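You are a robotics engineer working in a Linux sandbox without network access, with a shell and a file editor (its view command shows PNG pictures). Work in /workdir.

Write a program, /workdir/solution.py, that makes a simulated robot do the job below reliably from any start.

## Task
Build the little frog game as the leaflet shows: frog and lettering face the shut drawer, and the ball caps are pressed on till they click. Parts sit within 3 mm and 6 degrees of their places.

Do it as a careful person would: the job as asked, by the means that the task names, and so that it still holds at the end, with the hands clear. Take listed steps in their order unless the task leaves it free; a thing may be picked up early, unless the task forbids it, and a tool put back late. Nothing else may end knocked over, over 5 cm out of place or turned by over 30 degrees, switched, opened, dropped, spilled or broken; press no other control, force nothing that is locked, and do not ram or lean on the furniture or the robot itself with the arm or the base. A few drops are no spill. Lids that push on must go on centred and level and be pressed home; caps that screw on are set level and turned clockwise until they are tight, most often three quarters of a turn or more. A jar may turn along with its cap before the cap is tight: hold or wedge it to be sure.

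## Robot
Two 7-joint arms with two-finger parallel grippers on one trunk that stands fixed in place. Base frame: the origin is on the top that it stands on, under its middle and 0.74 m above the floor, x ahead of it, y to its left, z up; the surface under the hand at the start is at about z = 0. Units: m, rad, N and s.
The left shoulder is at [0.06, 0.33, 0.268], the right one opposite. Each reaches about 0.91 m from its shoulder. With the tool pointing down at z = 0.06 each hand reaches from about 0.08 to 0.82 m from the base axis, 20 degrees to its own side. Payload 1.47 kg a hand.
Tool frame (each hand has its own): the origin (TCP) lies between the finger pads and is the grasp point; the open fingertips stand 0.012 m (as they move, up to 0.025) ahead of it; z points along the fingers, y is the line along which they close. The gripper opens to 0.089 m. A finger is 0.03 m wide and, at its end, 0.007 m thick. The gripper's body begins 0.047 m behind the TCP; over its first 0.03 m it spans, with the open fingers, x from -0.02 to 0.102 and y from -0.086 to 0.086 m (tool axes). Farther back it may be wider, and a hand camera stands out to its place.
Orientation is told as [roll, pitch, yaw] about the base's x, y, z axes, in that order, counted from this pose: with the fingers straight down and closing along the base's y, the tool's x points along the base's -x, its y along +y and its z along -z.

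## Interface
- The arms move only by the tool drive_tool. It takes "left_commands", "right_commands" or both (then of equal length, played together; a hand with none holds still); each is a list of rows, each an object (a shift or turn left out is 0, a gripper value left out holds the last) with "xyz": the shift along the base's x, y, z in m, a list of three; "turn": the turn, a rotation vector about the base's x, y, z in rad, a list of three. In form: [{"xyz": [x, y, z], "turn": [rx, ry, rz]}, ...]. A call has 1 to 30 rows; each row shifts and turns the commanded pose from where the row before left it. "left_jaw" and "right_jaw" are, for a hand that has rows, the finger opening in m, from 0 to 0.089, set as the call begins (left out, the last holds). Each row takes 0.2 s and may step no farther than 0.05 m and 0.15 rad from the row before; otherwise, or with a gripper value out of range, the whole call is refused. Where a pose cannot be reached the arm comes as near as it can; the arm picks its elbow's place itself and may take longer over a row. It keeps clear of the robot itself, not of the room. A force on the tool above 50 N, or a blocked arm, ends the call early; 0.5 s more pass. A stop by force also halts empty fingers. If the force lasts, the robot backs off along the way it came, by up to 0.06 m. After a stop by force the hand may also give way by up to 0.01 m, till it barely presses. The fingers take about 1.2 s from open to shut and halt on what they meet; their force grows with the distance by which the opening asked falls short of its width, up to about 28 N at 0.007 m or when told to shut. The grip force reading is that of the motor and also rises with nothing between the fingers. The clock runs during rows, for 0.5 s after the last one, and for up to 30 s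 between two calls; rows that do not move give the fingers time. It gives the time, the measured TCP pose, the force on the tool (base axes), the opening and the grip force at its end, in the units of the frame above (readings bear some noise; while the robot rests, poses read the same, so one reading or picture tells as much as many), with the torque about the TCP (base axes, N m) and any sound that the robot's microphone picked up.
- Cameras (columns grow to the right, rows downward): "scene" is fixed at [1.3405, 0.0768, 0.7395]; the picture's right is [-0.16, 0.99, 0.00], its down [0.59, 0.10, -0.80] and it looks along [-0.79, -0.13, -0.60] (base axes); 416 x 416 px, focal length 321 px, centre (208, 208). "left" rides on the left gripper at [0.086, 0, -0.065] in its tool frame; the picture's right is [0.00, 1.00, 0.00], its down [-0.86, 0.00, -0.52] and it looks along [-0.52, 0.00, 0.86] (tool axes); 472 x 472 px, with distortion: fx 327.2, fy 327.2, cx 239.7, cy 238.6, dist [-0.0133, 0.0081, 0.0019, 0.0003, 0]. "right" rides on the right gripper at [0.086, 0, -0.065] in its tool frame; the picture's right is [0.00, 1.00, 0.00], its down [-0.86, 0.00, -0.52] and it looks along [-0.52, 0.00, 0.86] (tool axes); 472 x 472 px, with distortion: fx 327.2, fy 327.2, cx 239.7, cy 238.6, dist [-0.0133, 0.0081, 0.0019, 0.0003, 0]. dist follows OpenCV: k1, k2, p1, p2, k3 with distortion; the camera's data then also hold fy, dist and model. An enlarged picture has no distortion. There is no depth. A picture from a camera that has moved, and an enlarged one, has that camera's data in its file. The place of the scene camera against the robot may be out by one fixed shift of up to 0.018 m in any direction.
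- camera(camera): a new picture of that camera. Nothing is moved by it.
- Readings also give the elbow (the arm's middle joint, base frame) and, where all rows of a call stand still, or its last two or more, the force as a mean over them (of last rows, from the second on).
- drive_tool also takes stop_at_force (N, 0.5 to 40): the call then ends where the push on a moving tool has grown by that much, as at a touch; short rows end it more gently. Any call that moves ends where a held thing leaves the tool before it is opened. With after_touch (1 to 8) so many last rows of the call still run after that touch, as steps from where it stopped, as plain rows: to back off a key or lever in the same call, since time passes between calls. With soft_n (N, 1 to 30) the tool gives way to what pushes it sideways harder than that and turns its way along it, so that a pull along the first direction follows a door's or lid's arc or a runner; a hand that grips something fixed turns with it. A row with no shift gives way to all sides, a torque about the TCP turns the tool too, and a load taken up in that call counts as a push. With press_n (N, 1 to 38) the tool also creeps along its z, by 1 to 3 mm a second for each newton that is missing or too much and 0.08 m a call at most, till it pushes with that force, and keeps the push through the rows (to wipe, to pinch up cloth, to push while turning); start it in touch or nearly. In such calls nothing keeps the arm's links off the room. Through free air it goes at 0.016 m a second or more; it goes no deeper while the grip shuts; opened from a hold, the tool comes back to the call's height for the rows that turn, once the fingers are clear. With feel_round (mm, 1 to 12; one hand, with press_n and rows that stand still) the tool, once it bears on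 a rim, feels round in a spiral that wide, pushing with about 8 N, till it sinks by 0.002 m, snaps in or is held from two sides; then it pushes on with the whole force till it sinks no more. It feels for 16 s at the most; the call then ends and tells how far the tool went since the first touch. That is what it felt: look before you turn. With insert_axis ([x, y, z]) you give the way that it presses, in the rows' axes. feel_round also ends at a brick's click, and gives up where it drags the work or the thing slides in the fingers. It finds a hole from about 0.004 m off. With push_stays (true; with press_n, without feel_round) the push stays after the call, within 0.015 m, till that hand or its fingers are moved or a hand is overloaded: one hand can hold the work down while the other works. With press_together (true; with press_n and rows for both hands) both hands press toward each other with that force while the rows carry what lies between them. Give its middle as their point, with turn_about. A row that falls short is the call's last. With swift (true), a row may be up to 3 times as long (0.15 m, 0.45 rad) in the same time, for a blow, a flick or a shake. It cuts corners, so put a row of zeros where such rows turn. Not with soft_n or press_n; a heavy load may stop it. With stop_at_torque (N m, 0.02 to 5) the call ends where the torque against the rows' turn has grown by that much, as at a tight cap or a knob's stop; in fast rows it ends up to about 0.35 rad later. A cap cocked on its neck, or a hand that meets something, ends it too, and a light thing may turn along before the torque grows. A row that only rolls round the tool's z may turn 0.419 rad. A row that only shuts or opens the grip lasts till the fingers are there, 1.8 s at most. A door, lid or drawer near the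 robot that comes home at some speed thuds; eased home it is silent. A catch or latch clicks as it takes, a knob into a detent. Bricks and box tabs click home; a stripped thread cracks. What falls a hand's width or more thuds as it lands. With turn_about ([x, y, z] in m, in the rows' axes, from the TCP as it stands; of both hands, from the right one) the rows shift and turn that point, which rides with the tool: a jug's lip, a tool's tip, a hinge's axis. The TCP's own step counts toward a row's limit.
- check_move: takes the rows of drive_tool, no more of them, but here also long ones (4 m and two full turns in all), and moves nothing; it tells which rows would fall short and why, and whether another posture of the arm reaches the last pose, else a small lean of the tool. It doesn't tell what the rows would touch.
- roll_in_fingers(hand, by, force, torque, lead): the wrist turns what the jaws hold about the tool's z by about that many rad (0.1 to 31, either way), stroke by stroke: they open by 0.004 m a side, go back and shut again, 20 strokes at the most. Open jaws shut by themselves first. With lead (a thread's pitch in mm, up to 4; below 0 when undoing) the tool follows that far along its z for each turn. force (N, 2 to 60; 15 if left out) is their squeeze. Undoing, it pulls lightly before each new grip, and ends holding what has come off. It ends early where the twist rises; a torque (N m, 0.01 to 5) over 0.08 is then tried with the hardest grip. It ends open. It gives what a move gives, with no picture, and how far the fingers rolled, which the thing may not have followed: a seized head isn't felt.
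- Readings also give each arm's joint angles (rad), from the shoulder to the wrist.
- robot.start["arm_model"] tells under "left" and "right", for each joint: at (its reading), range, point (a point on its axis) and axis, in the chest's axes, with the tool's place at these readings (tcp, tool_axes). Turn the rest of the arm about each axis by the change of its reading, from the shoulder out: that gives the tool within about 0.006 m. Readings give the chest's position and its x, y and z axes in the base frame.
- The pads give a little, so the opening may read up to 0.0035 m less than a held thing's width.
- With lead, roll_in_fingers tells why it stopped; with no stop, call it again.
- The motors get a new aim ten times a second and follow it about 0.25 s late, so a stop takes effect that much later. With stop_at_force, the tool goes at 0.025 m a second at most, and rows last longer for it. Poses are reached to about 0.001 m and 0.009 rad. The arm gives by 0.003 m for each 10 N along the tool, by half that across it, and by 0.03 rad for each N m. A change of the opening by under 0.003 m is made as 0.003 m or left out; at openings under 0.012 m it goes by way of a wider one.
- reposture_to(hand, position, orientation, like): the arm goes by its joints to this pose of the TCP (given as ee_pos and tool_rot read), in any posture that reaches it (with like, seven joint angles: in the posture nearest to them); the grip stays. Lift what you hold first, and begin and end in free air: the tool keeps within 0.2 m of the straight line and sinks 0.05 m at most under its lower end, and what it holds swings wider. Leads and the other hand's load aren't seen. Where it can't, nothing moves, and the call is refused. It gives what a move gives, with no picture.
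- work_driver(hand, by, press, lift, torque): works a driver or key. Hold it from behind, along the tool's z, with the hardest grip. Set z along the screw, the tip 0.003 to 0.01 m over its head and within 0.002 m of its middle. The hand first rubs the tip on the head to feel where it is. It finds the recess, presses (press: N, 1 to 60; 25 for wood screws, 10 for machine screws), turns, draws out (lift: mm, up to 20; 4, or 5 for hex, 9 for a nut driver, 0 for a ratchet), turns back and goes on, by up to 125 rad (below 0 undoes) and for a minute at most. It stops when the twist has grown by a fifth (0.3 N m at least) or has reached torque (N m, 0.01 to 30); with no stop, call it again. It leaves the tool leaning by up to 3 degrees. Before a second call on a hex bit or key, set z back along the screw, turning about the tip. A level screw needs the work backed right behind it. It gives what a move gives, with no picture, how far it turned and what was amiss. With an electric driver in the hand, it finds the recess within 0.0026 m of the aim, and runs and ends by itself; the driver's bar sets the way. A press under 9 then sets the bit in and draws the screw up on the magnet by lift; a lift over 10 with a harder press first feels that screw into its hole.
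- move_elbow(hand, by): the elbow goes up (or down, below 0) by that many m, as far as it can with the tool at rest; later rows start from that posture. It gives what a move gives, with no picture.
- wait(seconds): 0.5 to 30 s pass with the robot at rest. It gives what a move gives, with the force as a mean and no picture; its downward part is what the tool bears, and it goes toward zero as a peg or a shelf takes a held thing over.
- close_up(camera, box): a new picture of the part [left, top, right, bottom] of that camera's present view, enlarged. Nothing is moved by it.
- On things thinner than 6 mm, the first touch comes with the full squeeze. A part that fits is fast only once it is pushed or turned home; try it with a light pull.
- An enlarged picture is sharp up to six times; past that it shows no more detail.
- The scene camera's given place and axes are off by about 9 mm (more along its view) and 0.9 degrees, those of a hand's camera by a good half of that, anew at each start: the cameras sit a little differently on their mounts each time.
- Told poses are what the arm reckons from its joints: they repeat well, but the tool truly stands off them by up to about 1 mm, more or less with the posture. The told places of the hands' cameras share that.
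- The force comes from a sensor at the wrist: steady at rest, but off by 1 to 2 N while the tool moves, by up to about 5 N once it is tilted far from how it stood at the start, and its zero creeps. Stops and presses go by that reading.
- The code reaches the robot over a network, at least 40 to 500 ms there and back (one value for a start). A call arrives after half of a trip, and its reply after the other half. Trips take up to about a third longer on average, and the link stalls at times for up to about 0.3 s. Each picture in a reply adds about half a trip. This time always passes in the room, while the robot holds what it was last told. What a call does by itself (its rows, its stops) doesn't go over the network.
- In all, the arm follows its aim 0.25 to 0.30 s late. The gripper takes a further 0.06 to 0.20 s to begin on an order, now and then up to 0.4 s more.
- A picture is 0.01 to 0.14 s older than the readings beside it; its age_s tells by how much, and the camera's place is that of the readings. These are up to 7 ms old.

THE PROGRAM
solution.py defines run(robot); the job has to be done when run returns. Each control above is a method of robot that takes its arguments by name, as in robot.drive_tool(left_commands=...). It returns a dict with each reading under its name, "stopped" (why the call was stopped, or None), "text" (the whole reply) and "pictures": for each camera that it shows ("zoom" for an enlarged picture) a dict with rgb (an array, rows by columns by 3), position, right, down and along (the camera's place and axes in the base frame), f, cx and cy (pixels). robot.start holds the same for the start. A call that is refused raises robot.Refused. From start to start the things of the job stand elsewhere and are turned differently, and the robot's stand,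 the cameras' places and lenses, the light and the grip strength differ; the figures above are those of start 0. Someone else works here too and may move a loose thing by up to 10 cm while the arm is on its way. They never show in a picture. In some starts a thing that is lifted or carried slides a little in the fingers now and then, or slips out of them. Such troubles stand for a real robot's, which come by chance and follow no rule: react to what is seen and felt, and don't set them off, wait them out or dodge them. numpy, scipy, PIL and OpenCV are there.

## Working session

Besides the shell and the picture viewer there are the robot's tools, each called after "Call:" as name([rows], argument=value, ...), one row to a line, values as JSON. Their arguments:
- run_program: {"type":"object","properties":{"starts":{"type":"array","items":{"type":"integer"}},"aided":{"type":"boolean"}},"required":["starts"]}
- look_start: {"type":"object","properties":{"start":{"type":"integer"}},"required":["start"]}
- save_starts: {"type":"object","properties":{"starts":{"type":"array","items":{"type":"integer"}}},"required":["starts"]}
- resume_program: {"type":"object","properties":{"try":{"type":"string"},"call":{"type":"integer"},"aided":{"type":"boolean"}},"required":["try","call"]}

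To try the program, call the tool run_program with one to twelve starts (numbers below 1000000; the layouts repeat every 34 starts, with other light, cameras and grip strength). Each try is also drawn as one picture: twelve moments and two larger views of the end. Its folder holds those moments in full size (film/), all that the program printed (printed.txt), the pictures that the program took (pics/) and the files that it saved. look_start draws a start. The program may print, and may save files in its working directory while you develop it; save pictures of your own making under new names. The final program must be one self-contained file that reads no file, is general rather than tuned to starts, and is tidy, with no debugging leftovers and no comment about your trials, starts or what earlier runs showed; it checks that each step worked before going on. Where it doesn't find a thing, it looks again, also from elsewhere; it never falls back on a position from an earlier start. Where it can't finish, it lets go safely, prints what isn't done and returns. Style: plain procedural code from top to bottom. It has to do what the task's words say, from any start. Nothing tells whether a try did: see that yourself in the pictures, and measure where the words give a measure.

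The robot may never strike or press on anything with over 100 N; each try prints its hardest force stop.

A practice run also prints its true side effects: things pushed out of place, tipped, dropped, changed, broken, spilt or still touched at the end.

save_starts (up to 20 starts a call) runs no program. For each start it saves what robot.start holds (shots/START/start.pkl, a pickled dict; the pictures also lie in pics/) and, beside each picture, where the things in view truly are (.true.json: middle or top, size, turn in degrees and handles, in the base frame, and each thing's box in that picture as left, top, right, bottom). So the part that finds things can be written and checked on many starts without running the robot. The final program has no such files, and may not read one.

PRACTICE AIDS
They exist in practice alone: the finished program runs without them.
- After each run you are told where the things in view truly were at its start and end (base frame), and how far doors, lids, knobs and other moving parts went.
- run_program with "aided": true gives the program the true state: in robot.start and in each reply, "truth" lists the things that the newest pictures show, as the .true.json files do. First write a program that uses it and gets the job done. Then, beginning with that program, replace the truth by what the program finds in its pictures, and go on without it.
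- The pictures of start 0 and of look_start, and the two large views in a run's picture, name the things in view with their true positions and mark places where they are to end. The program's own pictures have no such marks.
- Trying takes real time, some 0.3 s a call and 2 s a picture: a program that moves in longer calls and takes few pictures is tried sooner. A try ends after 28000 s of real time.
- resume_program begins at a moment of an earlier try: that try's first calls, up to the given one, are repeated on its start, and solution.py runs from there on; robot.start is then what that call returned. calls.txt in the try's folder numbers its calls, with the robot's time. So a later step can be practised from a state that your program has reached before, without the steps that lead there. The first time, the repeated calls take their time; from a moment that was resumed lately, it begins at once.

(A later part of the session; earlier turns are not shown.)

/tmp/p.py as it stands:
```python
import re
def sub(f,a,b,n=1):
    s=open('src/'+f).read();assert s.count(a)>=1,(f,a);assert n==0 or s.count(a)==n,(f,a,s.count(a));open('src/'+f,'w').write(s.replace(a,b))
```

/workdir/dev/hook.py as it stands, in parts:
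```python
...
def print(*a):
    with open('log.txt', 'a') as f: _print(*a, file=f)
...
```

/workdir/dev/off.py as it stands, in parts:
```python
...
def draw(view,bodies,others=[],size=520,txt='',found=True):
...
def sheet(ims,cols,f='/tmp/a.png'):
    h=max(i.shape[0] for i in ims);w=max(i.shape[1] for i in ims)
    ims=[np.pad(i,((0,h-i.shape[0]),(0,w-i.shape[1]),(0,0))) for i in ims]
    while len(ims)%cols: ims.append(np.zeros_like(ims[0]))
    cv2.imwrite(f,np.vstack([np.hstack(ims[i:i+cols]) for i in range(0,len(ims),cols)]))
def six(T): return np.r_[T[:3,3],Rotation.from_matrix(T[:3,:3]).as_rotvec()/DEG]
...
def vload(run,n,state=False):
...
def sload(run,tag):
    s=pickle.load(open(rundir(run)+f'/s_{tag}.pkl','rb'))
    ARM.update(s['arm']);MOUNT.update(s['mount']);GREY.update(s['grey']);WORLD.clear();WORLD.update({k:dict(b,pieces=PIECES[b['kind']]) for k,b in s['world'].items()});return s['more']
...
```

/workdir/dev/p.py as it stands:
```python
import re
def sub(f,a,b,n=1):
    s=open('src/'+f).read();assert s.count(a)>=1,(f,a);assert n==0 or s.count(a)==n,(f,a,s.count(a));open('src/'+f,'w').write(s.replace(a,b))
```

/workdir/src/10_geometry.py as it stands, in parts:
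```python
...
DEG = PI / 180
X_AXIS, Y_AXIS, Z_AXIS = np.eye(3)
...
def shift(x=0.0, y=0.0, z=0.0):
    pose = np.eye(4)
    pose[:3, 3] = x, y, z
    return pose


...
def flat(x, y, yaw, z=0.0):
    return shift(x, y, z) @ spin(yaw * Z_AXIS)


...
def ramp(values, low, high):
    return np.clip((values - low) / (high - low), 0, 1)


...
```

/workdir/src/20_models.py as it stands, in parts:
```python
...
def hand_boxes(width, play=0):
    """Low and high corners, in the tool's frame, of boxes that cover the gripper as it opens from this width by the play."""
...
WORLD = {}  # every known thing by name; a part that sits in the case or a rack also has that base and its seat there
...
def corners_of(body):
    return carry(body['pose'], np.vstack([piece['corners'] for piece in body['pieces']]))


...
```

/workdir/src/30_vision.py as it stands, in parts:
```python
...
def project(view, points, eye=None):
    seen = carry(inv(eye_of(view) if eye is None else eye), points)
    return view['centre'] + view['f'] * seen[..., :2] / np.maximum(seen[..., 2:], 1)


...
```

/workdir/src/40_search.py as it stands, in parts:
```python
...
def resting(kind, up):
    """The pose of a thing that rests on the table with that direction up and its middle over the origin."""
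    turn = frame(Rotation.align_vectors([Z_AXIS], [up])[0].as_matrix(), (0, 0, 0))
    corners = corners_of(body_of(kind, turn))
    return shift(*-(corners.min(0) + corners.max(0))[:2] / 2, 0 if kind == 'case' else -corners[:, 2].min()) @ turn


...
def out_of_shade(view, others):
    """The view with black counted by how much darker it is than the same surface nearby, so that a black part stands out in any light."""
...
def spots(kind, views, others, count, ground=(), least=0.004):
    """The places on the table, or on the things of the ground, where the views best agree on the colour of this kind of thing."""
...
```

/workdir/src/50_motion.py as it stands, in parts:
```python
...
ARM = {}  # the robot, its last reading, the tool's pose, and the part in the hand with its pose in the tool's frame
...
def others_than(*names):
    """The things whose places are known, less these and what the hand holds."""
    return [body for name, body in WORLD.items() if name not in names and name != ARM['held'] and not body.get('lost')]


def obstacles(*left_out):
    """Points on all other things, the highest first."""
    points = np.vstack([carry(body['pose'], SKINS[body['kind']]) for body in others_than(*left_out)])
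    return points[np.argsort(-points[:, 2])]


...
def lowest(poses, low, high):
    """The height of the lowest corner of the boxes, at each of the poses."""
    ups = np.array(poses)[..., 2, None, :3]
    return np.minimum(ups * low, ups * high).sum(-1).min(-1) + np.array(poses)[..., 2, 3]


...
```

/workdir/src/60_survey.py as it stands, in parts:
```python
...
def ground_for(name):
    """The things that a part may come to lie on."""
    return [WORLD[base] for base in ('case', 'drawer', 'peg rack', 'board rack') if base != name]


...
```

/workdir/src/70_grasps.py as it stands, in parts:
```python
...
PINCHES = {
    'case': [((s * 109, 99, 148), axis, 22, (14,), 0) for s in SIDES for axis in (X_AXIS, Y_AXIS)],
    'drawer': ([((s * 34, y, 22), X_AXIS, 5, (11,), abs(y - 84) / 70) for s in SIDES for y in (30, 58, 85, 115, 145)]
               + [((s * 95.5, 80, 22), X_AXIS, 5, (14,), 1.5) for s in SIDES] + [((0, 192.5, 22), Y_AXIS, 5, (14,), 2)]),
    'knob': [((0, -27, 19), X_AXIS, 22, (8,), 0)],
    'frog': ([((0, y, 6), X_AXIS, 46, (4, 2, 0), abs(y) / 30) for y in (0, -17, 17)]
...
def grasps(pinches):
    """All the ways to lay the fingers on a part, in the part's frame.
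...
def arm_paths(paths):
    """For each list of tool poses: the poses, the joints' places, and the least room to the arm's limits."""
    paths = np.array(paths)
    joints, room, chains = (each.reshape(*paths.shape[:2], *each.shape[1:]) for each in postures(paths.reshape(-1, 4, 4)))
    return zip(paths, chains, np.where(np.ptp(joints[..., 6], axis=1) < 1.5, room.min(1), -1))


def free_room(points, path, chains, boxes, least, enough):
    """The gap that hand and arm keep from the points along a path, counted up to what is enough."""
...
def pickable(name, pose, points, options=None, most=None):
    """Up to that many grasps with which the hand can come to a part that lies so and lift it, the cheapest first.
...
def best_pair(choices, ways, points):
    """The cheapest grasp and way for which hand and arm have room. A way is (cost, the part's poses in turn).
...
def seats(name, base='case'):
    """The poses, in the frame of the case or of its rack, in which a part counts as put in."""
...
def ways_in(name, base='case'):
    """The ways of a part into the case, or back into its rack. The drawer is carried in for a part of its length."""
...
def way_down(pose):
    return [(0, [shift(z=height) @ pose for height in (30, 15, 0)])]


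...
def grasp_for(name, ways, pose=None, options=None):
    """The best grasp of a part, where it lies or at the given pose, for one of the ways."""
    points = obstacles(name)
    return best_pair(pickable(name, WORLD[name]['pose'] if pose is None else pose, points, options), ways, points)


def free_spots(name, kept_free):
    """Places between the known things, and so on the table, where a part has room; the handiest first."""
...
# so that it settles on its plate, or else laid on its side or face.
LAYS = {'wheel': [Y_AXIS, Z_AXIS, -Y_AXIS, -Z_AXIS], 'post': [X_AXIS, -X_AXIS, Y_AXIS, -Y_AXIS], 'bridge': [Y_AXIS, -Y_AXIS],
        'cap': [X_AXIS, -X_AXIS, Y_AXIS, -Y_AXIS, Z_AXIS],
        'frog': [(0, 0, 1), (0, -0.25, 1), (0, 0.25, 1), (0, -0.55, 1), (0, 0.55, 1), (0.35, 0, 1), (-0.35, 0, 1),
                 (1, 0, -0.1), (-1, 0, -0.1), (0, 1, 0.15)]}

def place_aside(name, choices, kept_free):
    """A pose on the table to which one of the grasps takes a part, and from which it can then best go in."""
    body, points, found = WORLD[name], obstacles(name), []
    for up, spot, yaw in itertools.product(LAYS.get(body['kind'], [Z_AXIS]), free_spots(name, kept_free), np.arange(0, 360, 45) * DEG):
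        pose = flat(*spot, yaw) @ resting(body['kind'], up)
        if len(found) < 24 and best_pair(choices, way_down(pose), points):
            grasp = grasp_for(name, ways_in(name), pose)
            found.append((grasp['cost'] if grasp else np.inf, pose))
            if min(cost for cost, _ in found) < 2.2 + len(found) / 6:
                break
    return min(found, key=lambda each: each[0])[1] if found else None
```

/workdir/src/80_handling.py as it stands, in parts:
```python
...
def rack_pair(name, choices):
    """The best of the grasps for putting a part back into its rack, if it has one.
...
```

```bash
cd /workdir; export OMP_NUM_THREADS=1 OPENBLAS_NUM_THREADS=1; cat > /tmp/s1.py <<'E'
exec(open('/workdir/dev/off.py').read())
trace=lambda *a:None
sload('50.503','again141')
vs=[vload('50.503',n) for n in (39,40)]
name='post 2';others=others_than(name)
print(WORLD[name]['pose'][:3,3])
sp=spots('post',vs,others,12,ground_for(name),0.001)
print(np.array(sp))
ims=[]
for v in vs:
    w=out_of_shade(v,others)
    ims.append(draw(v,[WORLD['peg rack']],size=472))
    ims.append(cv2.resize(np.dstack([(255*ramp(w['masks']['black'],0.5,0.85)).astype(np.uint8)]*3),(472,472)))
    ims.append(cv2.resize(np.dstack([(255*w['masks']['grey']).astype(np.uint8)]*3),(472,472)))
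    p=project(v,np.array([350,150,22.])).astype(int);print(p,v['rgb'][p[1],p[0]],{k:round(float(m[p[1],p[0]]),2) for k,m in w['masks'].items()})
sheet(ims,3)
E
timeout 200 python /tmp/s1.py; ls dev
```

```text
[383.7  158.62 122.58]
[[ 360.   -335.      6.  ]
 [ -20.   -305.      6.  ]
 [ 380.     50.      6.  ]
 [ 655.     65.      6.  ]
 [ 115.    230.      6.  ]
 [ 225.    340.      6.  ]
 [ 330.      5.      6.  ]
 [ 360.    130.     22.07]
 [ 315.    280.      6.  ]
 [ 345.    250.      6.  ]
 [  70.   -250.      6.  ]
 [ 285.    310.      6.  ]]
[249 234] [64.5  62.38 67.5 ] {'red': 0.0, 'yellow': 0.0, 'frog': 0.0, 'blue': 0.0, 'wood': 0.0, 'green': 0.0, 'hole': 1.0, 'cream': 0.0, 'grey': 1.0, 'black': 0.63}
[228 243] [60.5  60.38 63.44] {'red': 0.0, 'yellow': 0.0, 'frog': 0.0, 'blue': 0.0, 'wood': 0.0, 'green': 0.0, 'hole': 1.0, 'cream': 0.0, 'grey': 1.0, 'black': 0.58}
build.py
cover.py
deckfit.py
drop.py
drop_plan.py
full.py
hook.py
lanes.py
lay.py
lg.sh
mont.py
moved.py
off.py
offsets.py
og.py
p.py
posts.py
posttest.py
shape.py
slides.py
sum.py
survey_lib.py
t.py
t_arg
tries.py
views.py
vis.py
```

View /tmp/a.png

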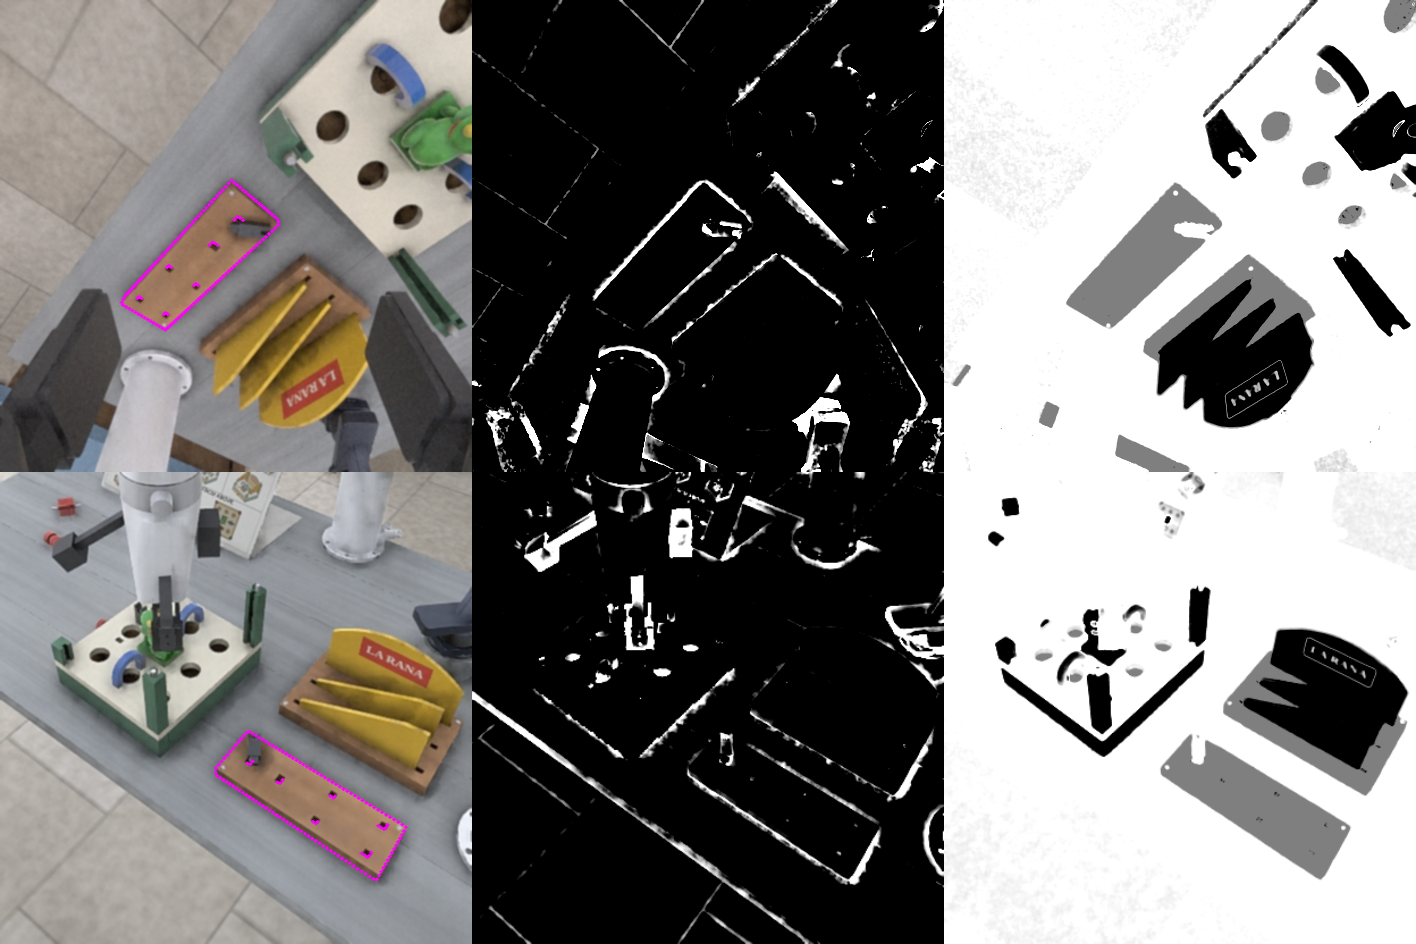

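```bash
cd /workdir; cat dev/posts.py; grep -n "spots(" src/*.py
```

```text
# practice only (aided): lets the posts fall on their way again and again, and saves close views of them with the truth
def true_post(name):
    others = [extent(b)[0] for k, b in WORLD.items() if b['kind'] == 'post' and k != name]
    for t in DEV['truth'] or []:
        c = 1000 * np.array(t['centre'])
        if t['name'] == 'mill post' and all(norm(c - o) > 9 for o in others): return c, t['yaw'], t.get('tilt')
def one_drop(name, rng):
    pts = obstacles(name); body = WORLD[name]
    def choose():
        ch = pickable(name, WORLD[name]['pose'], pts, None, 30) or pickable(name, WORLD[name]['pose'], pts, rough_grasps(WORLD[name]), 30)
        return ch[0] if ch else None
    for k in range(3):
        if take(name, choose): break
        drag(name)
    else: raise Failed('no grasp')
    lift()
    a, b = WORLD['peg rack']['pose'][:2, 3], WORLD['case']['pose'][:2, 3]
    xy = a + (b - a) * rng.uniform(0.3, 0.9) + rng.normal(0, 25, 2)
    goal = upright(*xy, 0, azimuth(xy) + PI + rng.uniform(-1, 1)); boxes = moving_boxes()
    for h in range(50, 260, 20):
        g = shift(z=h - lowest(goal, *boxes)) @ goal
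        if box_gap(pts, g, *boxes, 30) > 27: break
    travel(g); set_jaw(ARM['width'] + 14); near = held_body()['pose'][:3, 3] * [1, 1, 0]; ARM['held'] = None; body['lost'] = True
    t = None; wide = []
    for _ in visits([lookout(near, turn) for turn in (120, 240, 40)]):
        look(); wide.append(DEV['views']); t = t or true_post(name)
    if not t: raise Failed('not in view')
    spot = np.r_[t[0][:2] + rng.uniform(-10, 10, 2), 6]; spot[2] += footing(spot, ground_for(name))[0]
    n = DEV['views']; save_state('post%d' % n, name=name, spot=spot, truth=t, first=n + 1, wide=wide)
    f = examine(name, spot); c = corners_of(f); err = norm((c.min(0) + c.max(0)) / 2 - t[0])
    trace('SAMPLE', n, DEV['views'], t, f['merit'], f['score'], err)
    body['pose'] = shift(*t[0]) @ shift(z=-15) if err > 4 else f['pose']
    body.update(lost=False, base=None)
    if err > 4: raise Failed('misfit')
def run(robot):
    try:
        begin(_Proxy(robot)); survey(); rng = np.random.default_rng(int(robot.start['pictures']['scene']['rgb'].sum()))
        for name in ('post 1', 'post 2'):
            try:
                for k in range(4):
                    if DEV['calls'] < 330: one_drop(name, rng)
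            except Failed as e:
                trace('TROUBLE', e)
                if ARM['held']: set_jaw(40); ARM['held'] = None
    except Exception: print(_tb.format_exc()); _print('EXC', _tb.format_exc()[-200:])
src/40_search.py:89:def spots(kind, views, others, count, ground=(), least=0.004):
src/60_survey.py:70:    found = [locate(kind, views, others, spot, REACHES.get(kind, 30)) for spot in spots(kind, views, others, 3)]
src/60_survey.py:154:            for spot in spots('cap', views, others_than(), 6)]
src/60_survey.py:227:            fresh = [spot for spot in spots(kind, views, others, 12, ground_for(name), 0.03)
src/70_grasps.py:256:def free_spots(name, kept_free):
src/70_grasps.py:282:    for up, spot, yaw in itertools.product(LAYS.get(body['kind'], [Z_AXIS]), free_spots(name, kept_free), np.arange(0, 360, 45) * DEG):
src/80_handling.py:381:    places = free_spots(name, corners_of(WORLD['case']) if kept_free is None else kept_free)
```

```bash
cd /workdir; export OMP_NUM_THREADS=1 OPENBLAS_NUM_THREADS=1; cat > /tmp/s2.py <<'E'
exec(open('/workdir/dev/off.py').read())
trace=lambda *a:None
sload('50.503','again476')
name='post 2'
WORLD[name].update(pose=flat(400,-271,0)@resting('post',X_AXIS),lost=False)
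ARM['used']=[];ARM['held']=None
print(six(WORLD['case']['pose']), {k:b.get('base') for k,b in WORLD.items()})
sp=free_spots(name,corners_of(WORLD['case']));print(sp)
for up in (X_AXIS,Y_AXIS):
  for yaw in range(0,360,45):
    t=time.time();pose=flat(*sp[0],yaw*DEG)@resting('post',up)
    g=grasp_for(name,ways_in(name),pose)
    print(up,yaw,g and (round(g['cost'],2),six(g['tool'])),'%.1fs'%(time.time()-t),flush=True)
E
timeout 500 python /tmp/s2.py
```

```text
[477.39 -26.71   0.24   0.     0.02  42.04] {'robot': None, 'case': None, 'leaflet': None, 'drawer': None, 'board rack': None, 'back': 'board rack', 'side 1': 'board rack', 'side 2': 'board rack', 'peg rack': None, 'post 1': 'case', 'post 2': None, 'bridge 1': 'case', 'bridge 2': 'case', 'frog': 'case', 'cap 1': None, 'cap 2': None, 'wheel': None}
[array([ 410., -270.]), array([ 570., -430.]), array([ 270., -150.]), array([ 370., -230.]), array([ 330., -190.]), array([ 470., -290.]), array([ 530., -470.]), array([ 210., -150.])]
[1. 0. 0.] 0 None 0.6s
[1. 0. 0.] 45 None 0.8s
[1. 0. 0.] 90 None 0.9s
[1. 0. 0.] 135 None 0.8s
[1. 0. 0.] 180 None 0.5s
[1. 0. 0.] 225 None 0.8s
[1. 0. 0.] 270 None 0.9s
[1. 0. 0.] 315 None 0.8s
[0. 1. 0.] 0 (np.float64(2.04), array([ -0.  ,  21.98,  31.76,  90.73, -90.73,  52.38])) 1.7s
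[0. 1. 0.] 45 (np.float64(2.04), array([ -0.  ,  24.58,  33.26,  90.73, -90.73,  52.38])) 1.6s
[0. 1. 0.] 90 (np.float64(2.37), array([  0.  ,  21.17,  31.67,  80.18, -80.18,  61.52])) 0.9s
[0. 1. 0.] 135 (np.float64(2.78), array([  0.  ,  21.17,  31.67,  80.18, -80.18,  61.52])) 1.5s
[0. 1. 0.] 180 (np.float64(2.82), array([  0.  ,  21.17,  31.67,  80.18, -80.18,  61.52])) 1.9s
[0. 1. 0.] 225 (np.float64(2.04), array([ -0.  ,  21.98,  31.76,  90.73, -90.73,  52.38])) 1.6s
[0. 1. 0.] 270 None 2.2s
[0. 1. 0.] 315 None 3.5s
```

```bash
cd /workdir; export OMP_NUM_THREADS=1 OPENBLAS_NUM_THREADS=1; cat > /tmp/s3.py <<'E'
exec(open('/workdir/dev/off.py').read())
trace=lambda *a:None
sload('50.503','again476')
name='post 2'
WORLD[name].update(pose=flat(400,-271,0)@resting('post',X_AXIS),lost=False)
ARM['used']=[];ARM['held']=None
pts=obstacles(name)
import collections
for yaw in (0,90,180,270):
    pose=flat(410,-270,yaw*DEG)@resting('post',X_AXIS)
    ch=pickable(name,pose,pts)
    c=collections.Counter((g['width'],round(np.arccos(np.clip(-g['tool'][2,2],-1,1))/DEG)) for g in ch);print(yaw,sorted(c.items()))
for g in grasps(PINCHES['post']):
    lean=round(np.arccos(np.clip(-g['tool'][2,2],-1,1))/DEG)
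    if g['width']!=18 or lean not in(30,45,60): continue
    P=resting('post',X_AXIS)
    if P[2,:3]@g['tool'][:3,2]>-0.4: continue
    low=lowest(P@g['tool'],*hand_boxes(18))
    if low<1.2 : continue
    out=[]
    for cost,poses in ways_in(name):
        path=[p@inv(g['hold']) for p in poses[::-1]];path+=[path[0]@shift(z=-25),path[0]@shift(z=-55)]
        (pa,chains,room),=arm_paths([path])
        out.append('%.2f/%.1f'%(room,free_room(pts,pa,chains,hand_boxes(18,6),-1,8)))
    print(lean,'cost %.2f low %.1f camup %.1f'%(g['cost'],low,g['tool'][2,0]),out)
ch=pickable(name,WORLD[name]['pose'],pts)
for up in LAYS['post']:
    for yaw in range(0,360,45):
        pose=flat(410,-270,yaw*DEG)@resting('post',up);p=best_pair(ch,way_down(pose),pts)
        if p: print(up,yaw,round(p['cost'],2),p['width'],six(p['tool']))
E
timeout 500 python /tmp/s3.py; sed -n 1,140p src/50_motion.py
```

```text
0 [((18, 90), 34), ((18, 105), 8), ((18, 120), 2), ((50, 90), 10)]
90 [((18, 45), 2), ((18, 60), 4), ((18, 75), 16), ((18, 90), 40), ((18, 105), 16), ((18, 120), 2), ((50, 90), 8)]
180 [((18, 60), 1), ((18, 75), 8), ((18, 90), 30), ((50, 90), 10)]
270 [((18, 60), 2), ((18, 75), 16), ((18, 90), 40), ((18, 105), 16), ((18, 120), 4), ((18, 135), 2), ((50, 90), 8)]
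60 cost 1.02 low 3.5 camup 0.9 ['-1.00/0.0', '-1.00/0.3', '-1.00/0.0', '-1.00/0.0']
30 cost 1.02 low 1.7 camup -0.5 ['-1.00/8.0', '-1.00/8.0', '-0.11/0.0', '-0.11/0.0']
45 cost 1.02 low 2.5 camup -0.7 ['-1.00/7.0', '-1.00/8.0', '-1.00/0.0', '-1.00/0.0']
60 cost 1.02 low 3.5 camup -0.9 ['-1.00/0.0', '-1.00/0.3', '-1.00/0.0', '-1.00/0.0']
60 cost 2.09 low 3.5 camup 0.9 ['-1.00/0.0', '-1.00/0.0', '-1.00/0.0', '-1.00/0.0']
30 cost 2.09 low 1.7 camup -0.5 ['-1.00/0.0', '-1.00/1.1', '-0.13/0.0', '-0.13/0.0']
45 cost 2.09 low 2.5 camup -0.7 ['-1.00/0.0', '-1.00/0.0', '-1.00/0.0', '-1.00/0.0']
60 cost 2.09 low 3.5 camup -0.9 ['-1.00/0.0', '-1.00/0.0', '-1.00/0.0', '-1.00/0.0']
[1. 0. 0.] 0 0.51 18 [  22.      0.     26.   -127.28   -0.    127.28]
[1. 0. 0.] 45 0.86 18 [  22.      0.     26.   -127.28   -0.    127.28]
[1. 0. 0.] 90 0.51 18 [  22.      0.     26.   -127.28   -0.    127.28]
[1. 0. 0.] 135 0.51 18 [  22.      0.     26.   -127.28   -0.    127.28]
[1. 0. 0.] 180 0.88 18 [ 22.   0.  26.   0. -90.   0.]
[1. 0. 0.] 225 0.51 18 [  22.      0.     26.   -127.28   -0.    127.28]
[1. 0. 0.] 270 0.51 18 [  22.      0.     26.   -127.28   -0.    127.28]
[1. 0. 0.] 315 0.51 18 [  22.      0.     26.   -127.28   -0.    127.28]


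# ---------------------------------------------------------------- moving

class Failed(Exception):
    """A step didn't work out."""


class GivenUp(Exception):
    """A step isn't worth another try."""


ARM = {}  # the robot, its last reading, the tool's pose, and the part in the hand with its pose in the tool's frame
DOWN = spin(PI * Y_AXIS)
CRUISE = 215.0  # what is carried this high passes over everything but the leaflet


def note(reading):
    axes = Rotation.from_euler('xyz', reading['right_tool_rot']).as_matrix() @ DOWN[:3, :3]
    ARM.update(reading=reading, tool=frame(axes, 1000 * np.array(reading['right_ee_pos']) + ARM['offset']),
               width=1000 * reading['right_width'], force=np.array(reading['right_force']))
    ARM['heard'] += reading.get('heard') or ''
    return reading['stopped']


def forward(joints, side='right'):
    """Tool poses for rows of joint angles, with the direction of each joint's axis and a point on it."""
    model = ARM['start']['arm_model'][side]
    poses = np.tile(shift(*1000 * np.array(ARM['start']['chest position'])), (len(joints), 1, 1))
    axes, points = [], []
    for axis, point, angles in zip(unit(np.array(model['axis'])), 1000 * np.array(model['point']), (np.array(joints) - model['at']).T):
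        axes.append(poses[:, :3, :3] @ axis)
        points.append(poses[:, :3, :3] @ point + poses[:, :3, 3])
        cross = np.cross(np.eye(3), axis)
        step = np.tile(np.eye(4), (len(joints), 1, 1))
        step[:, :3, :3] += np.multiply.outer(np.sin(angles), cross) + np.multiply.outer(1 - np.cos(angles), cross @ cross)
        step[:, :3, 3] = point - step[:, :3, :3] @ point
        poses = poses @ step
    return poses @ frame(np.transpose(model['tool_axes']), 1000 * np.array(model['tcp'])), np.stack(axes, 1), np.stack(points, 1)


def postures(poses):
    """For each of the tool poses: the joint angles with the elbow up, their room to the limits, and the joints' places."""
    poses = np.array(poses)
    joints = np.tile([0, 0.2, 0, 1.5, 0, 1.3, 0], (len(poses), 1))
    joints[:, 0] = np.arctan2(*(poses[:, :2, 3] - ARM['shoulder'][:2]).T[::-1])
    roll = forward(joints)[0][:, :3, :3].transpose(0, 2, 1) @ poses[:, :3, :3]
    joints[:, 6] = np.arctan2(roll[:, 1, 0] - roll[:, 0, 1], roll[:, 0, 0] + roll[:, 1, 1])
    for _ in range(14):
        now, axes, points = forward(joints)
        turn = now[:, :3, :3].transpose(0, 2, 1), poses[:, :3, :3].transpose(0, 2, 1)
        error = np.c_[(poses - now)[:, :3, 3] / 300, np.cross(*turn).sum(1) / 2]
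        slopes = np.concatenate([np.cross(axes, now[:, None, :3, 3] - points) / 300, axes], 2)
        slopes[:, 2] = 0
        step = (slopes @ np.linalg.solve(slopes.transpose(0, 2, 1) @ slopes + 1e-4 * np.eye(6), error[..., None]))[..., 0]
        joints += step / np.maximum(1, 2 * abs(step).max(1, keepdims=True))
    joints[:, 6] = (joints[:, 6] + PI) % (2 * PI) - PI
    low, high = np.array(ARM['start']['arm_model']['right']['range']).T
    low = np.maximum(low + 0.08, [-9, -9, -9, 0.68, -2.2, 0.2, -9])
    high = np.minimum(high - 0.08, [9, 9, 9, 9, 2.2, 2.4, 9])
    room = np.minimum(joints - low, high - joints).min(1)
    return joints, np.where(norm(error, axis=1) < 0.002, room, -1), points


def others_than(*names):
    """The things whose places are known, less these and what the hand holds."""
    return [body for name, body in WORLD.items() if name not in names and name != ARM['held'] and not body.get('lost')]


def obstacles(*left_out):
    """Points on all other things, the highest first."""
    points = np.vstack([carry(body['pose'], SKINS[body['kind']]) for body in others_than(*left_out)])
    return points[np.argsort(-points[:, 2])]


def above(points, height):
    return points[:bisect.bisect(points, -height, key=lambda point: -point[2])]


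def box_gap(points, pose, low, high, limit):
    """The least distance from the points to any of the boxes, counted up to the limit."""
    local = (points - pose[:3, 3]) @ pose[:3, :3]
    for axis in (1, 0, 2):
        local = local[(local[:, axis] > low[:, axis].min() - limit) & (local[:, axis] < high[:, axis].max() + limit)]
    local = local[:, None]
    return np.sqrt((np.maximum(np.maximum(low - local, local - high), 0) ** 2).sum(2).min(initial=limit ** 2))


def arm_gap(points, chain):
    """The least distance from the arm's links to the points."""
    chain = np.vstack([(chain[0] + chain[3]) / 2, chain[[3, 4, 6]]])
    points = above(points, chain[:, 2].min() - 80)[::3]
    points = points[norm(points[:, :2] - ARM['shoulder'][:2], axis=1) > 70]
    gaps = [norm(points - a - np.outer(np.clip((points - a) @ (b - a) / norm(b - a) ** 2, 0, 1), b - a), axis=1).min(initial=999)
            for a, b in zip(chain, chain[1:])]
    return min(*gaps, *chain[:, 2]) - 58


def gap_at(points, pose, chain, boxes, limit):
    """The gap that the boxes at this pose and the arm keep from the points, counted up to the limit."""
    return min(box_gap(above(points, lowest(pose, *boxes) - limit), pose, *boxes, limit), arm_gap(points, chain))


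def moving_boxes():
    """The boxes of the hand, and one round what it holds."""
    low, high = hand_boxes(ARM['width'])
    if ARM['held']:
        corners = corners_of(dict(WORLD[ARM['held']], pose=ARM['hold']))
        low, high = np.vstack([low, corners.min(0)]), np.vstack([high, corners.max(0)])
    return low, high


def lowest(poses, low, high):
    """The height of the lowest corner of the boxes, at each of the poses."""
    ups = np.array(poses)[..., 2, None, :3]
    return np.minimum(ups * low, ups * high).sum(-1).min(-1) + np.array(poses)[..., 2, 3]


def drive(poses, pace=45.0, **options):
    """Takes the tool through the poses, by at most pace mm a row. Gives the reason if it was stopped."""
    rows, last = [], ARM['tool']
    for pose in poses:
        move, turn = pose[:3, 3] - last[:3, 3], turn_between(last, pose)
        count = int(max(norm(move), norm(turn) * 320) / pace) + 1
        rows += [dict(xyz=(move / count / 1000).tolist(), turn=(turn / count).tolist())] * count
        last = pose
    for first in range(0, len(rows), 30):
        if note(ARM['robot'].drive_tool(right_commands=rows[first:first + 30], **options)):
            break
    return ARM['reading']['stopped']


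def stay(rows=2, **options):
    return note(ARM['robot'].drive_tool(right_commands=[{}] * rows, **options))


def set_jaw(width):
    stay(2, right_jaw=float(np.clip(width, 0, 89)) / 1000)
    for _ in range(4):
        before = ARM['width']
```

```bash
cd /workdir; export OMP_NUM_THREADS=1 OPENBLAS_NUM_THREADS=1; python - <<'E'
exec(open('dev/p.py').read())
s=open('src/70_grasps.py').read()
old=s[s.index("def place_aside"):]
new='''def place_aside(name, choices, kept_free):
    """A pose on the table to which one of the grasps takes a part, and from which it can then best go in.

    If it can't go in from any, it gets another side up, so that the next move has new choices.
    """
    body, points, places, found = WORLD[name], obstacles(name), free_spots(name, kept_free), []
    for up in LAYS.get(body['kind'], [Z_AXIS]):
        poses = [flat(*place, yaw * DEG) @ resting(body['kind'], up) for place in places for yaw in range(0, 360, 45)]
        for pose in itertools.islice((pose for pose in poses if best_pair(choices, way_down(pose), points)), 24):
            grasp = grasp_for(name, ways_in(name), pose)
            found.append((grasp['cost'] if grasp else 100 + round(abs(pose[2, :3] @ body['pose'][2, :3])), pose))
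            found.sort(key=lambda each: each[0])
            if found[0][0] < 2.2 + len(found) / 6:
                return found[0][1]
    return found[0][1] if found else None
'''
sub('70_grasps.py',old,new)
sub('70_grasps.py',"""LAYS = {'wheel': [Y_AXIS, Z_AXIS, -Y_AXIS, -Z_AXIS], 'post': [X_AXIS, -X_AXIS, Y_AXIS, -Y_AXIS], 'bridge': [Y_AXIS, -Y_AXIS],
""","""LAYS = {'wheel': [Y_AXIS, Z_AXIS, -Y_AXIS, -Z_AXIS], 'post': [X_AXIS, -X_AXIS, Y_AXIS, -Y_AXIS, -Z_AXIS], 'bridge': [Y_AXIS, -Y_AXIS],
""")
E
cat > /tmp/s4.py <<'E'
exec(open('/workdir/dev/off.py').read())
trace=lambda *a:None
sload('50.503','again476')
name='post 2'
WORLD[name].update(pose=flat(400,-271,0)@resting('post',X_AXIS),lost=False)
ARM['used']=[];ARM['held']=None
pts=obstacles(name)
for k in range(4):
    t=time.time()
    g=grasp_for(name,ways_in(name))
    if g: print('in',g['cost'],six(g['tool']));break
    ch=pickable(name,WORLD[name]['pose'],pts)
    print('rack',bool(rack_pair(name,ch)))
    pose=place_aside(name,ch,corners_of(WORLD['case']));p=best_pair(ch,way_down(pose),pts)
    print(six(pose),'up',pose[2,:3],p['cost'],p['width'],six(p['tool']),'%.0fs'%(time.time()-t),flush=True)
    WORLD[name]['pose']=pose
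E
timeout 550 python /tmp/s4.py
```

```text
rack False
[ 410.   -270.     40.    -68.88 -166.3    -0.  ] up [ 0.  0. -1.] 3.7454812685082657 18 [ 27.15  -0.     7.03 -90.    -0.   155.88] 82s
rack False
[ 425. -270.    6.    0.  -90.    0.] up [1. 0. 0.] 4.593557725970719 18 [ 27.15  -0.     7.03 -90.    -0.   155.88] 229s
rack False
[ 410.   -270.     40.    -68.88 -166.3    -0.  ] up [ 0.  0. -1.] 4.167614695838457 18 [ 27.15  -0.     7.03 -90.    -0.   155.88] 90s
```

```bash
cd /workdir; export OMP_NUM_THREADS=1 OPENBLAS_NUM_THREADS=1; cat > /tmp/s5.py <<'E'
exec(open('/workdir/dev/off.py').read())
trace=lambda *a:None
sload('50.503','again476')
name='post 2'
ARM['used']=[];ARM['held']=None
pts=obstacles(name)
import collections
for spot in ((410,-270),(570,-430)):
  for yaw in range(0,360,45):
    t=time.time()
    pose=flat(*spot,yaw*DEG)@resting('post',-Z_AXIS);WORLD[name]['pose']=pose
    ch=pickable(name,pose,pts)
    c=collections.Counter((g['width'],round(np.arccos(np.clip(g['tool'][2,2],-1,1))/DEG),int(np.sign(round(g['tool'][2,0],2)))) for g in ch if g['width']==12)
    t1=time.time()
    ok=[]
    for up in (Y_AXIS,-Y_AXIS):
      for y2 in range(0,360,90):
        p=best_pair(ch,way_down(flat(410,-270,y2*DEG)@resting('post',up)),pts)
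        if p: ok.append((int(up[1]),y2,round(p['cost'],1)))
    print(spot,yaw,[(k[1],k[2],n) for k,n in sorted(c.items()) if k[1]>=30],ok,'%.1f %.1f'%(t1-t,time.time()-t1),flush=True)
E
timeout 550 python /tmp/s5.py
```

```text
(410, -270) 0 [(30, -1, 59), (30, 1, 30), (45, -1, 28), (45, 1, 14)] [] 5.2 1.3
(410, -270) 45 [(30, -1, 60), (30, 1, 60), (45, -1, 56), (45, 1, 19), (60, -1, 44)] [(1, 180, np.float64(2.9)), (1, 270, np.float64(4.1)), (-1, 0, np.float64(3.9))] 6.7 1.9
(410, -270) 90 [(30, 1, 28)] [] 4.9 1.7
(410, -270) 135 [(30, -1, 60), (30, 1, 22), (45, -1, 4)] [] 6.6 2.5
(410, -270) 180 [(30, -1, 59), (30, 1, 30), (45, -1, 28), (45, 1, 14)] [] 5.0 1.4
(410, -270) 225 [(30, -1, 60), (30, 1, 60), (45, -1, 56), (45, 1, 19), (60, -1, 44)] [(1, 180, np.float64(3.9)), (-1, 0, np.float64(2.9)), (-1, 90, np.float64(4.1))] 6.6 1.8
(410, -270) 270 [(30, 1, 28)] [] 5.1 1.7
(410, -270) 315 [(30, -1, 60), (30, 1, 22), (45, -1, 4)] [] 6.2 2.3
(570, -430) 0 [(30, -1, 60), (30, 1, 57), (45, -1, 56), (45, 1, 19), (60, -1, 20)] [(1, 180, np.float64(3.7)), (-1, 0, np.float64(2.9))] 4.2 1.5
(570, -430) 45 [(30, -1, 60), (30, 1, 60), (45, -1, 28), (45, 1, 18), (60, -1, 20)] [(1, 180, np.float64(2.9)), (1, 270, np.float64(4.2))] 5.1 2.0
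(570, -430) 90 [(30, 1, 30)] [] 4.3 2.0
(570, -430) 135 [(30, -1, 60), (30, 1, 49), (45, -1, 29), (45, 1, 19)] [(-1, 0, np.float64(2.9))] 5.5 2.1
(570, -430) 180 [(30, -1, 60), (30, 1, 57), (45, -1, 56), (45, 1, 19), (60, -1, 20)] [(1, 180, np.float64(2.9)), (-1, 0, np.float64(3.7))] 4.3 1.5
(570, -430) 225 [(30, -1, 60), (30, 1, 60), (45, -1, 28), (45, 1, 18), (60, -1, 20)] [(-1, 0, np.float64(2.9)), (-1, 90, np.float64(4.2))] 5.2 2.0
(570, -430) 270 [(30, 1, 30)] [] 4.5 2.2
(570, -430) 315 [(30, -1, 60), (30, 1, 49), (45, -1, 29), (45, 1, 19)] [(1, 180, np.float64(2.9))] 5.6 2.4
```

```bash
cd /workdir; export OMP_NUM_THREADS=1 OPENBLAS_NUM_THREADS=1; cp backup/src_v4/70_grasps.py src/70_grasps.py
cat > dev/lying.py <<'E'
"""offline: can a part that lies on the table go in at each socket? usage: lying.py part(0/1)"""
exec(open('/workdir/dev/off.py').read())
trace=lambda *a:None
runs=[f.split('/')[3] for f in sorted(glob.glob('/workdir/runs/0[45][07]_start*/s_wheel.pkl'))+glob.glob('/workdir/runs/050_start503/s_post2.pkl')]
for k,r in enumerate(runs):
    if k%2!=int(sys.argv[1]): continue
    run='%d.%s'%(int(r[:3]),r.split('start')[1]);sload(run,'post2');ARM['used']=[];ARM['held']=None;out=[]
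    for name,other in (('post 2','post 1'),('post 1','post 2')):
        seat=seats(other)[0];WORLD[other].update(base='case',seat=seat,pose=WORLD['case']['pose']@seat)
        WORLD[name].update(base=None,pose=flat(100,600,0))
        sp=free_spots(name,corners_of(WORLD['case']))
        for up in (X_AXIS,Y_AXIS):
            n=None
            for j,(spot,yaw) in enumerate(itertools.product(sp[:3],range(0,360,45))):
                pose=flat(*spot,yaw*DEG)@resting('post',up)
                if grasp_for(name,ways_in(name),pose): n=j;break
            out.append(n)
        WORLD[name]['pose']=flat(*sp[0],0)@resting('post',X_AXIS);pts=obstacles(name)
        out.append('rack' if any(best_pair(pickable(name,flat(*sp[0],y*DEG)@resting('post',X_AXIS),pts),ways_in(name,'peg rack'),pts) for y in (0,90,180,270)) else '-')
    print(run,'case',six(WORLD['case']['pose'])[[0,1,5]].round(),'socket2 X,Y',out[:3],'socket1 X,Y',out[3:],flush=True)
E
(timeout 570 python dev/lying.py 0 > /tmp/l0.txt 2>&1 &) ; timeout 570 python dev/lying.py 1 > /tmp/l1.txt 2>&1; cat /tmp/l0.txt /tmp/l1.txt
```

```text
47.440 case [509. -58.  20.] socket2 X,Y [None, 0, 'rack'] socket1 X,Y [None, 0, 'rack']
47.447 case [ 408. -100.  143.] socket2 X,Y [2, 8, 'rack'] socket1 X,Y [2, 8, 'rack']
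47.449 case [ 428. -103.  135.] socket2 X,Y [1, 0, 'rack'] socket1 X,Y [1, 0, 'rack']
47.452 case [ 439. -108.  155.] socket2 X,Y [2, 4, 'rack'] socket1 X,Y [2, 4, 'rack']
47.454 case [489.  -6. -56.] socket2 X,Y [1, None, 'rack'] socket1 X,Y [1, None, 'rack']
47.446 case [406. -55.  74.] socket2 X,Y [5, 1, '-'] socket1 X,Y [3, 1, '-']
47.448 case [391. -89. 135.] socket2 X,Y [6, 4, 'rack'] socket1 X,Y [6, 4, 'rack']
47.451 case [455. -72.  26.] socket2 X,Y [10, 0, 'rack'] socket1 X,Y [None, 0, 'rack']
47.453 case [466. -74.  71.] socket2 X,Y [3, 1, '-'] socket1 X,Y [3, 0, '-']
47.455 case [ 444. -154.   37.] socket2 X,Y [2, 0, 'rack'] socket1 X,Y [1, 0, 'rack']
50.500 case [ 399. -128.  123.] socket2 X,Y [1, 8, 'rack'] socket1 X,Y [1, 8, 'rack']
50.502 case [ 404. -112.  140.] socket2 X,Y [1, 0, 'rack'] socket1 X,Y [1, 0, 'rack']
50.505 case [ 475. -107.   71.] socket2 X,Y [2, 0, 'rack'] socket1 X,Y [1, 0, 'rack']
50.507 case [417. -84. 149.] socket2 X,Y [2, 1, 'rack'] socket1 X,Y [2, 1, 'rack']
50.509 case [ 409. -106.  146.] socket2 X,Y [1, 0, 'rack'] socket1 X,Y [1, 0, 'rack']
50.511 case [444. -66.  51.] socket2 X,Y [2, 0, 'rack'] socket1 X,Y [1, 0, 'rack']
```

```bash
cd /workdir; export OMP_NUM_THREADS=1 OPENBLAS_NUM_THREADS=1; cat /tmp/l0.txt | tail -n +6; cat > /tmp/s6.py <<'E'
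exec(open('/workdir/dev/off.py').read())
trace=lambda *a:None
for run in sys.argv[1:]:
  sload(run,'post2');ARM['used']=[];ARM['held']=None
  for name,other in (('post 2','post 1'),('post 1','post 2')):
    seat=seats(other)[0];WORLD[other].update(base='case',seat=seat,pose=WORLD['case']['pose']@seat)
    WORLD[name].update(base=None,pose=flat(100,600,0))
    sp=free_spots(name,corners_of(WORLD['case']));pts=obstacles(name)
    for spot in sp[:2]:
      o=[]
      for y in range(0,360,45):
        ch=pickable(name,flat(*spot,y*DEG)@resting('post',X_AXIS),pts)
        o.append(''.join(t if best_pair(ch,ways_in(name,b),pts) else '.' for t,b in (('C','case'),('R','peg rack'))))
      print(run,name,spot,o,flush=True)
E
(timeout 500 python /tmp/s6.py 47.440 47.451 > /tmp/l0.txt 2>&1 &); timeout 500 python /tmp/s6.py 50.503 50.510; sleep 5; cat /tmp/l0.txt
```

```text
47.456 case [498. -41. -43.] socket2 X,Y [1, 0, 'rack'] socket1 X,Y [1, None, 'rack']
50.501 case [ 376. -132.  140.] socket2 X,Y [1, 0, 'rack'] socket1 X,Y [1, 0, 'rack']
50.503 post 2 [ 570. -270.] ['..', '..', '.R', '..', '..', '..', '..', '..']
50.503 post 2 [ 630. -250.] ['..', '.R', '.R', '..', '..', '..', '..', '..']
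50.503 post 1 [ 570. -270.] ['..', '.R', '.R', '.R', '..', '..', '.R', '..']
50.503 post 1 [ 630. -250.] ['..', '.R', '.R', '..', '..', '..', '.R', '.R']
50.510 post 2 [ 550. -330.] ['..', '..', '..', '..', '..', '..', '..', '..']
50.510 post 2 [ 590. -290.] ['..', '..', '..', '..', '..', '..', '..', '..']
50.510 post 1 [ 550. -330.] ['..', '..', '.R', '.R', '..', '.R', '.R', '.R']
50.510 post 1 [ 590. -290.] ['..', '.R', '.R', '..', '..', '..', '.R', '.R']
47.440 post 2 [ 550. -330.] ['..', '.R', '.R', '.R', '.R', '.R', '.R', '.R']
47.440 post 2 [ 590. -370.] ['..', '.R', '.R', '.R', '.R', '.R', '.R', '.R']
47.440 post 1 [ 550. -330.] ['..', '..', '.R', '.R', '..', '.R', '.R', '.R']
47.440 post 1 [ 590. -370.] ['..', '..', '.R', '..', '..', '..', '.R', '.R']
47.451 post 2 [ 530. -330.] ['..', '.R', '.R', '.R', '..', '.R', '.R', '..']
47.451 post 2 [ 590. -330.] ['..', '.R', 'CR', '..', '..', '..', '.R', '.R']
47.451 post 1 [ 530. -330.] ['..', '.R', '.R', '.R', '..', '.R', '.R', '..']
50.504 case [ 470. -100.   72.] socket2 X,Y [11, 9, 'rack'] socket1 X,Y [1, 9, 'rack']
50.506 case [ 425. -119.  155.] socket2 X,Y [1, 0, 'rack'] socket1 X,Y [1, 0, 'rack']
```

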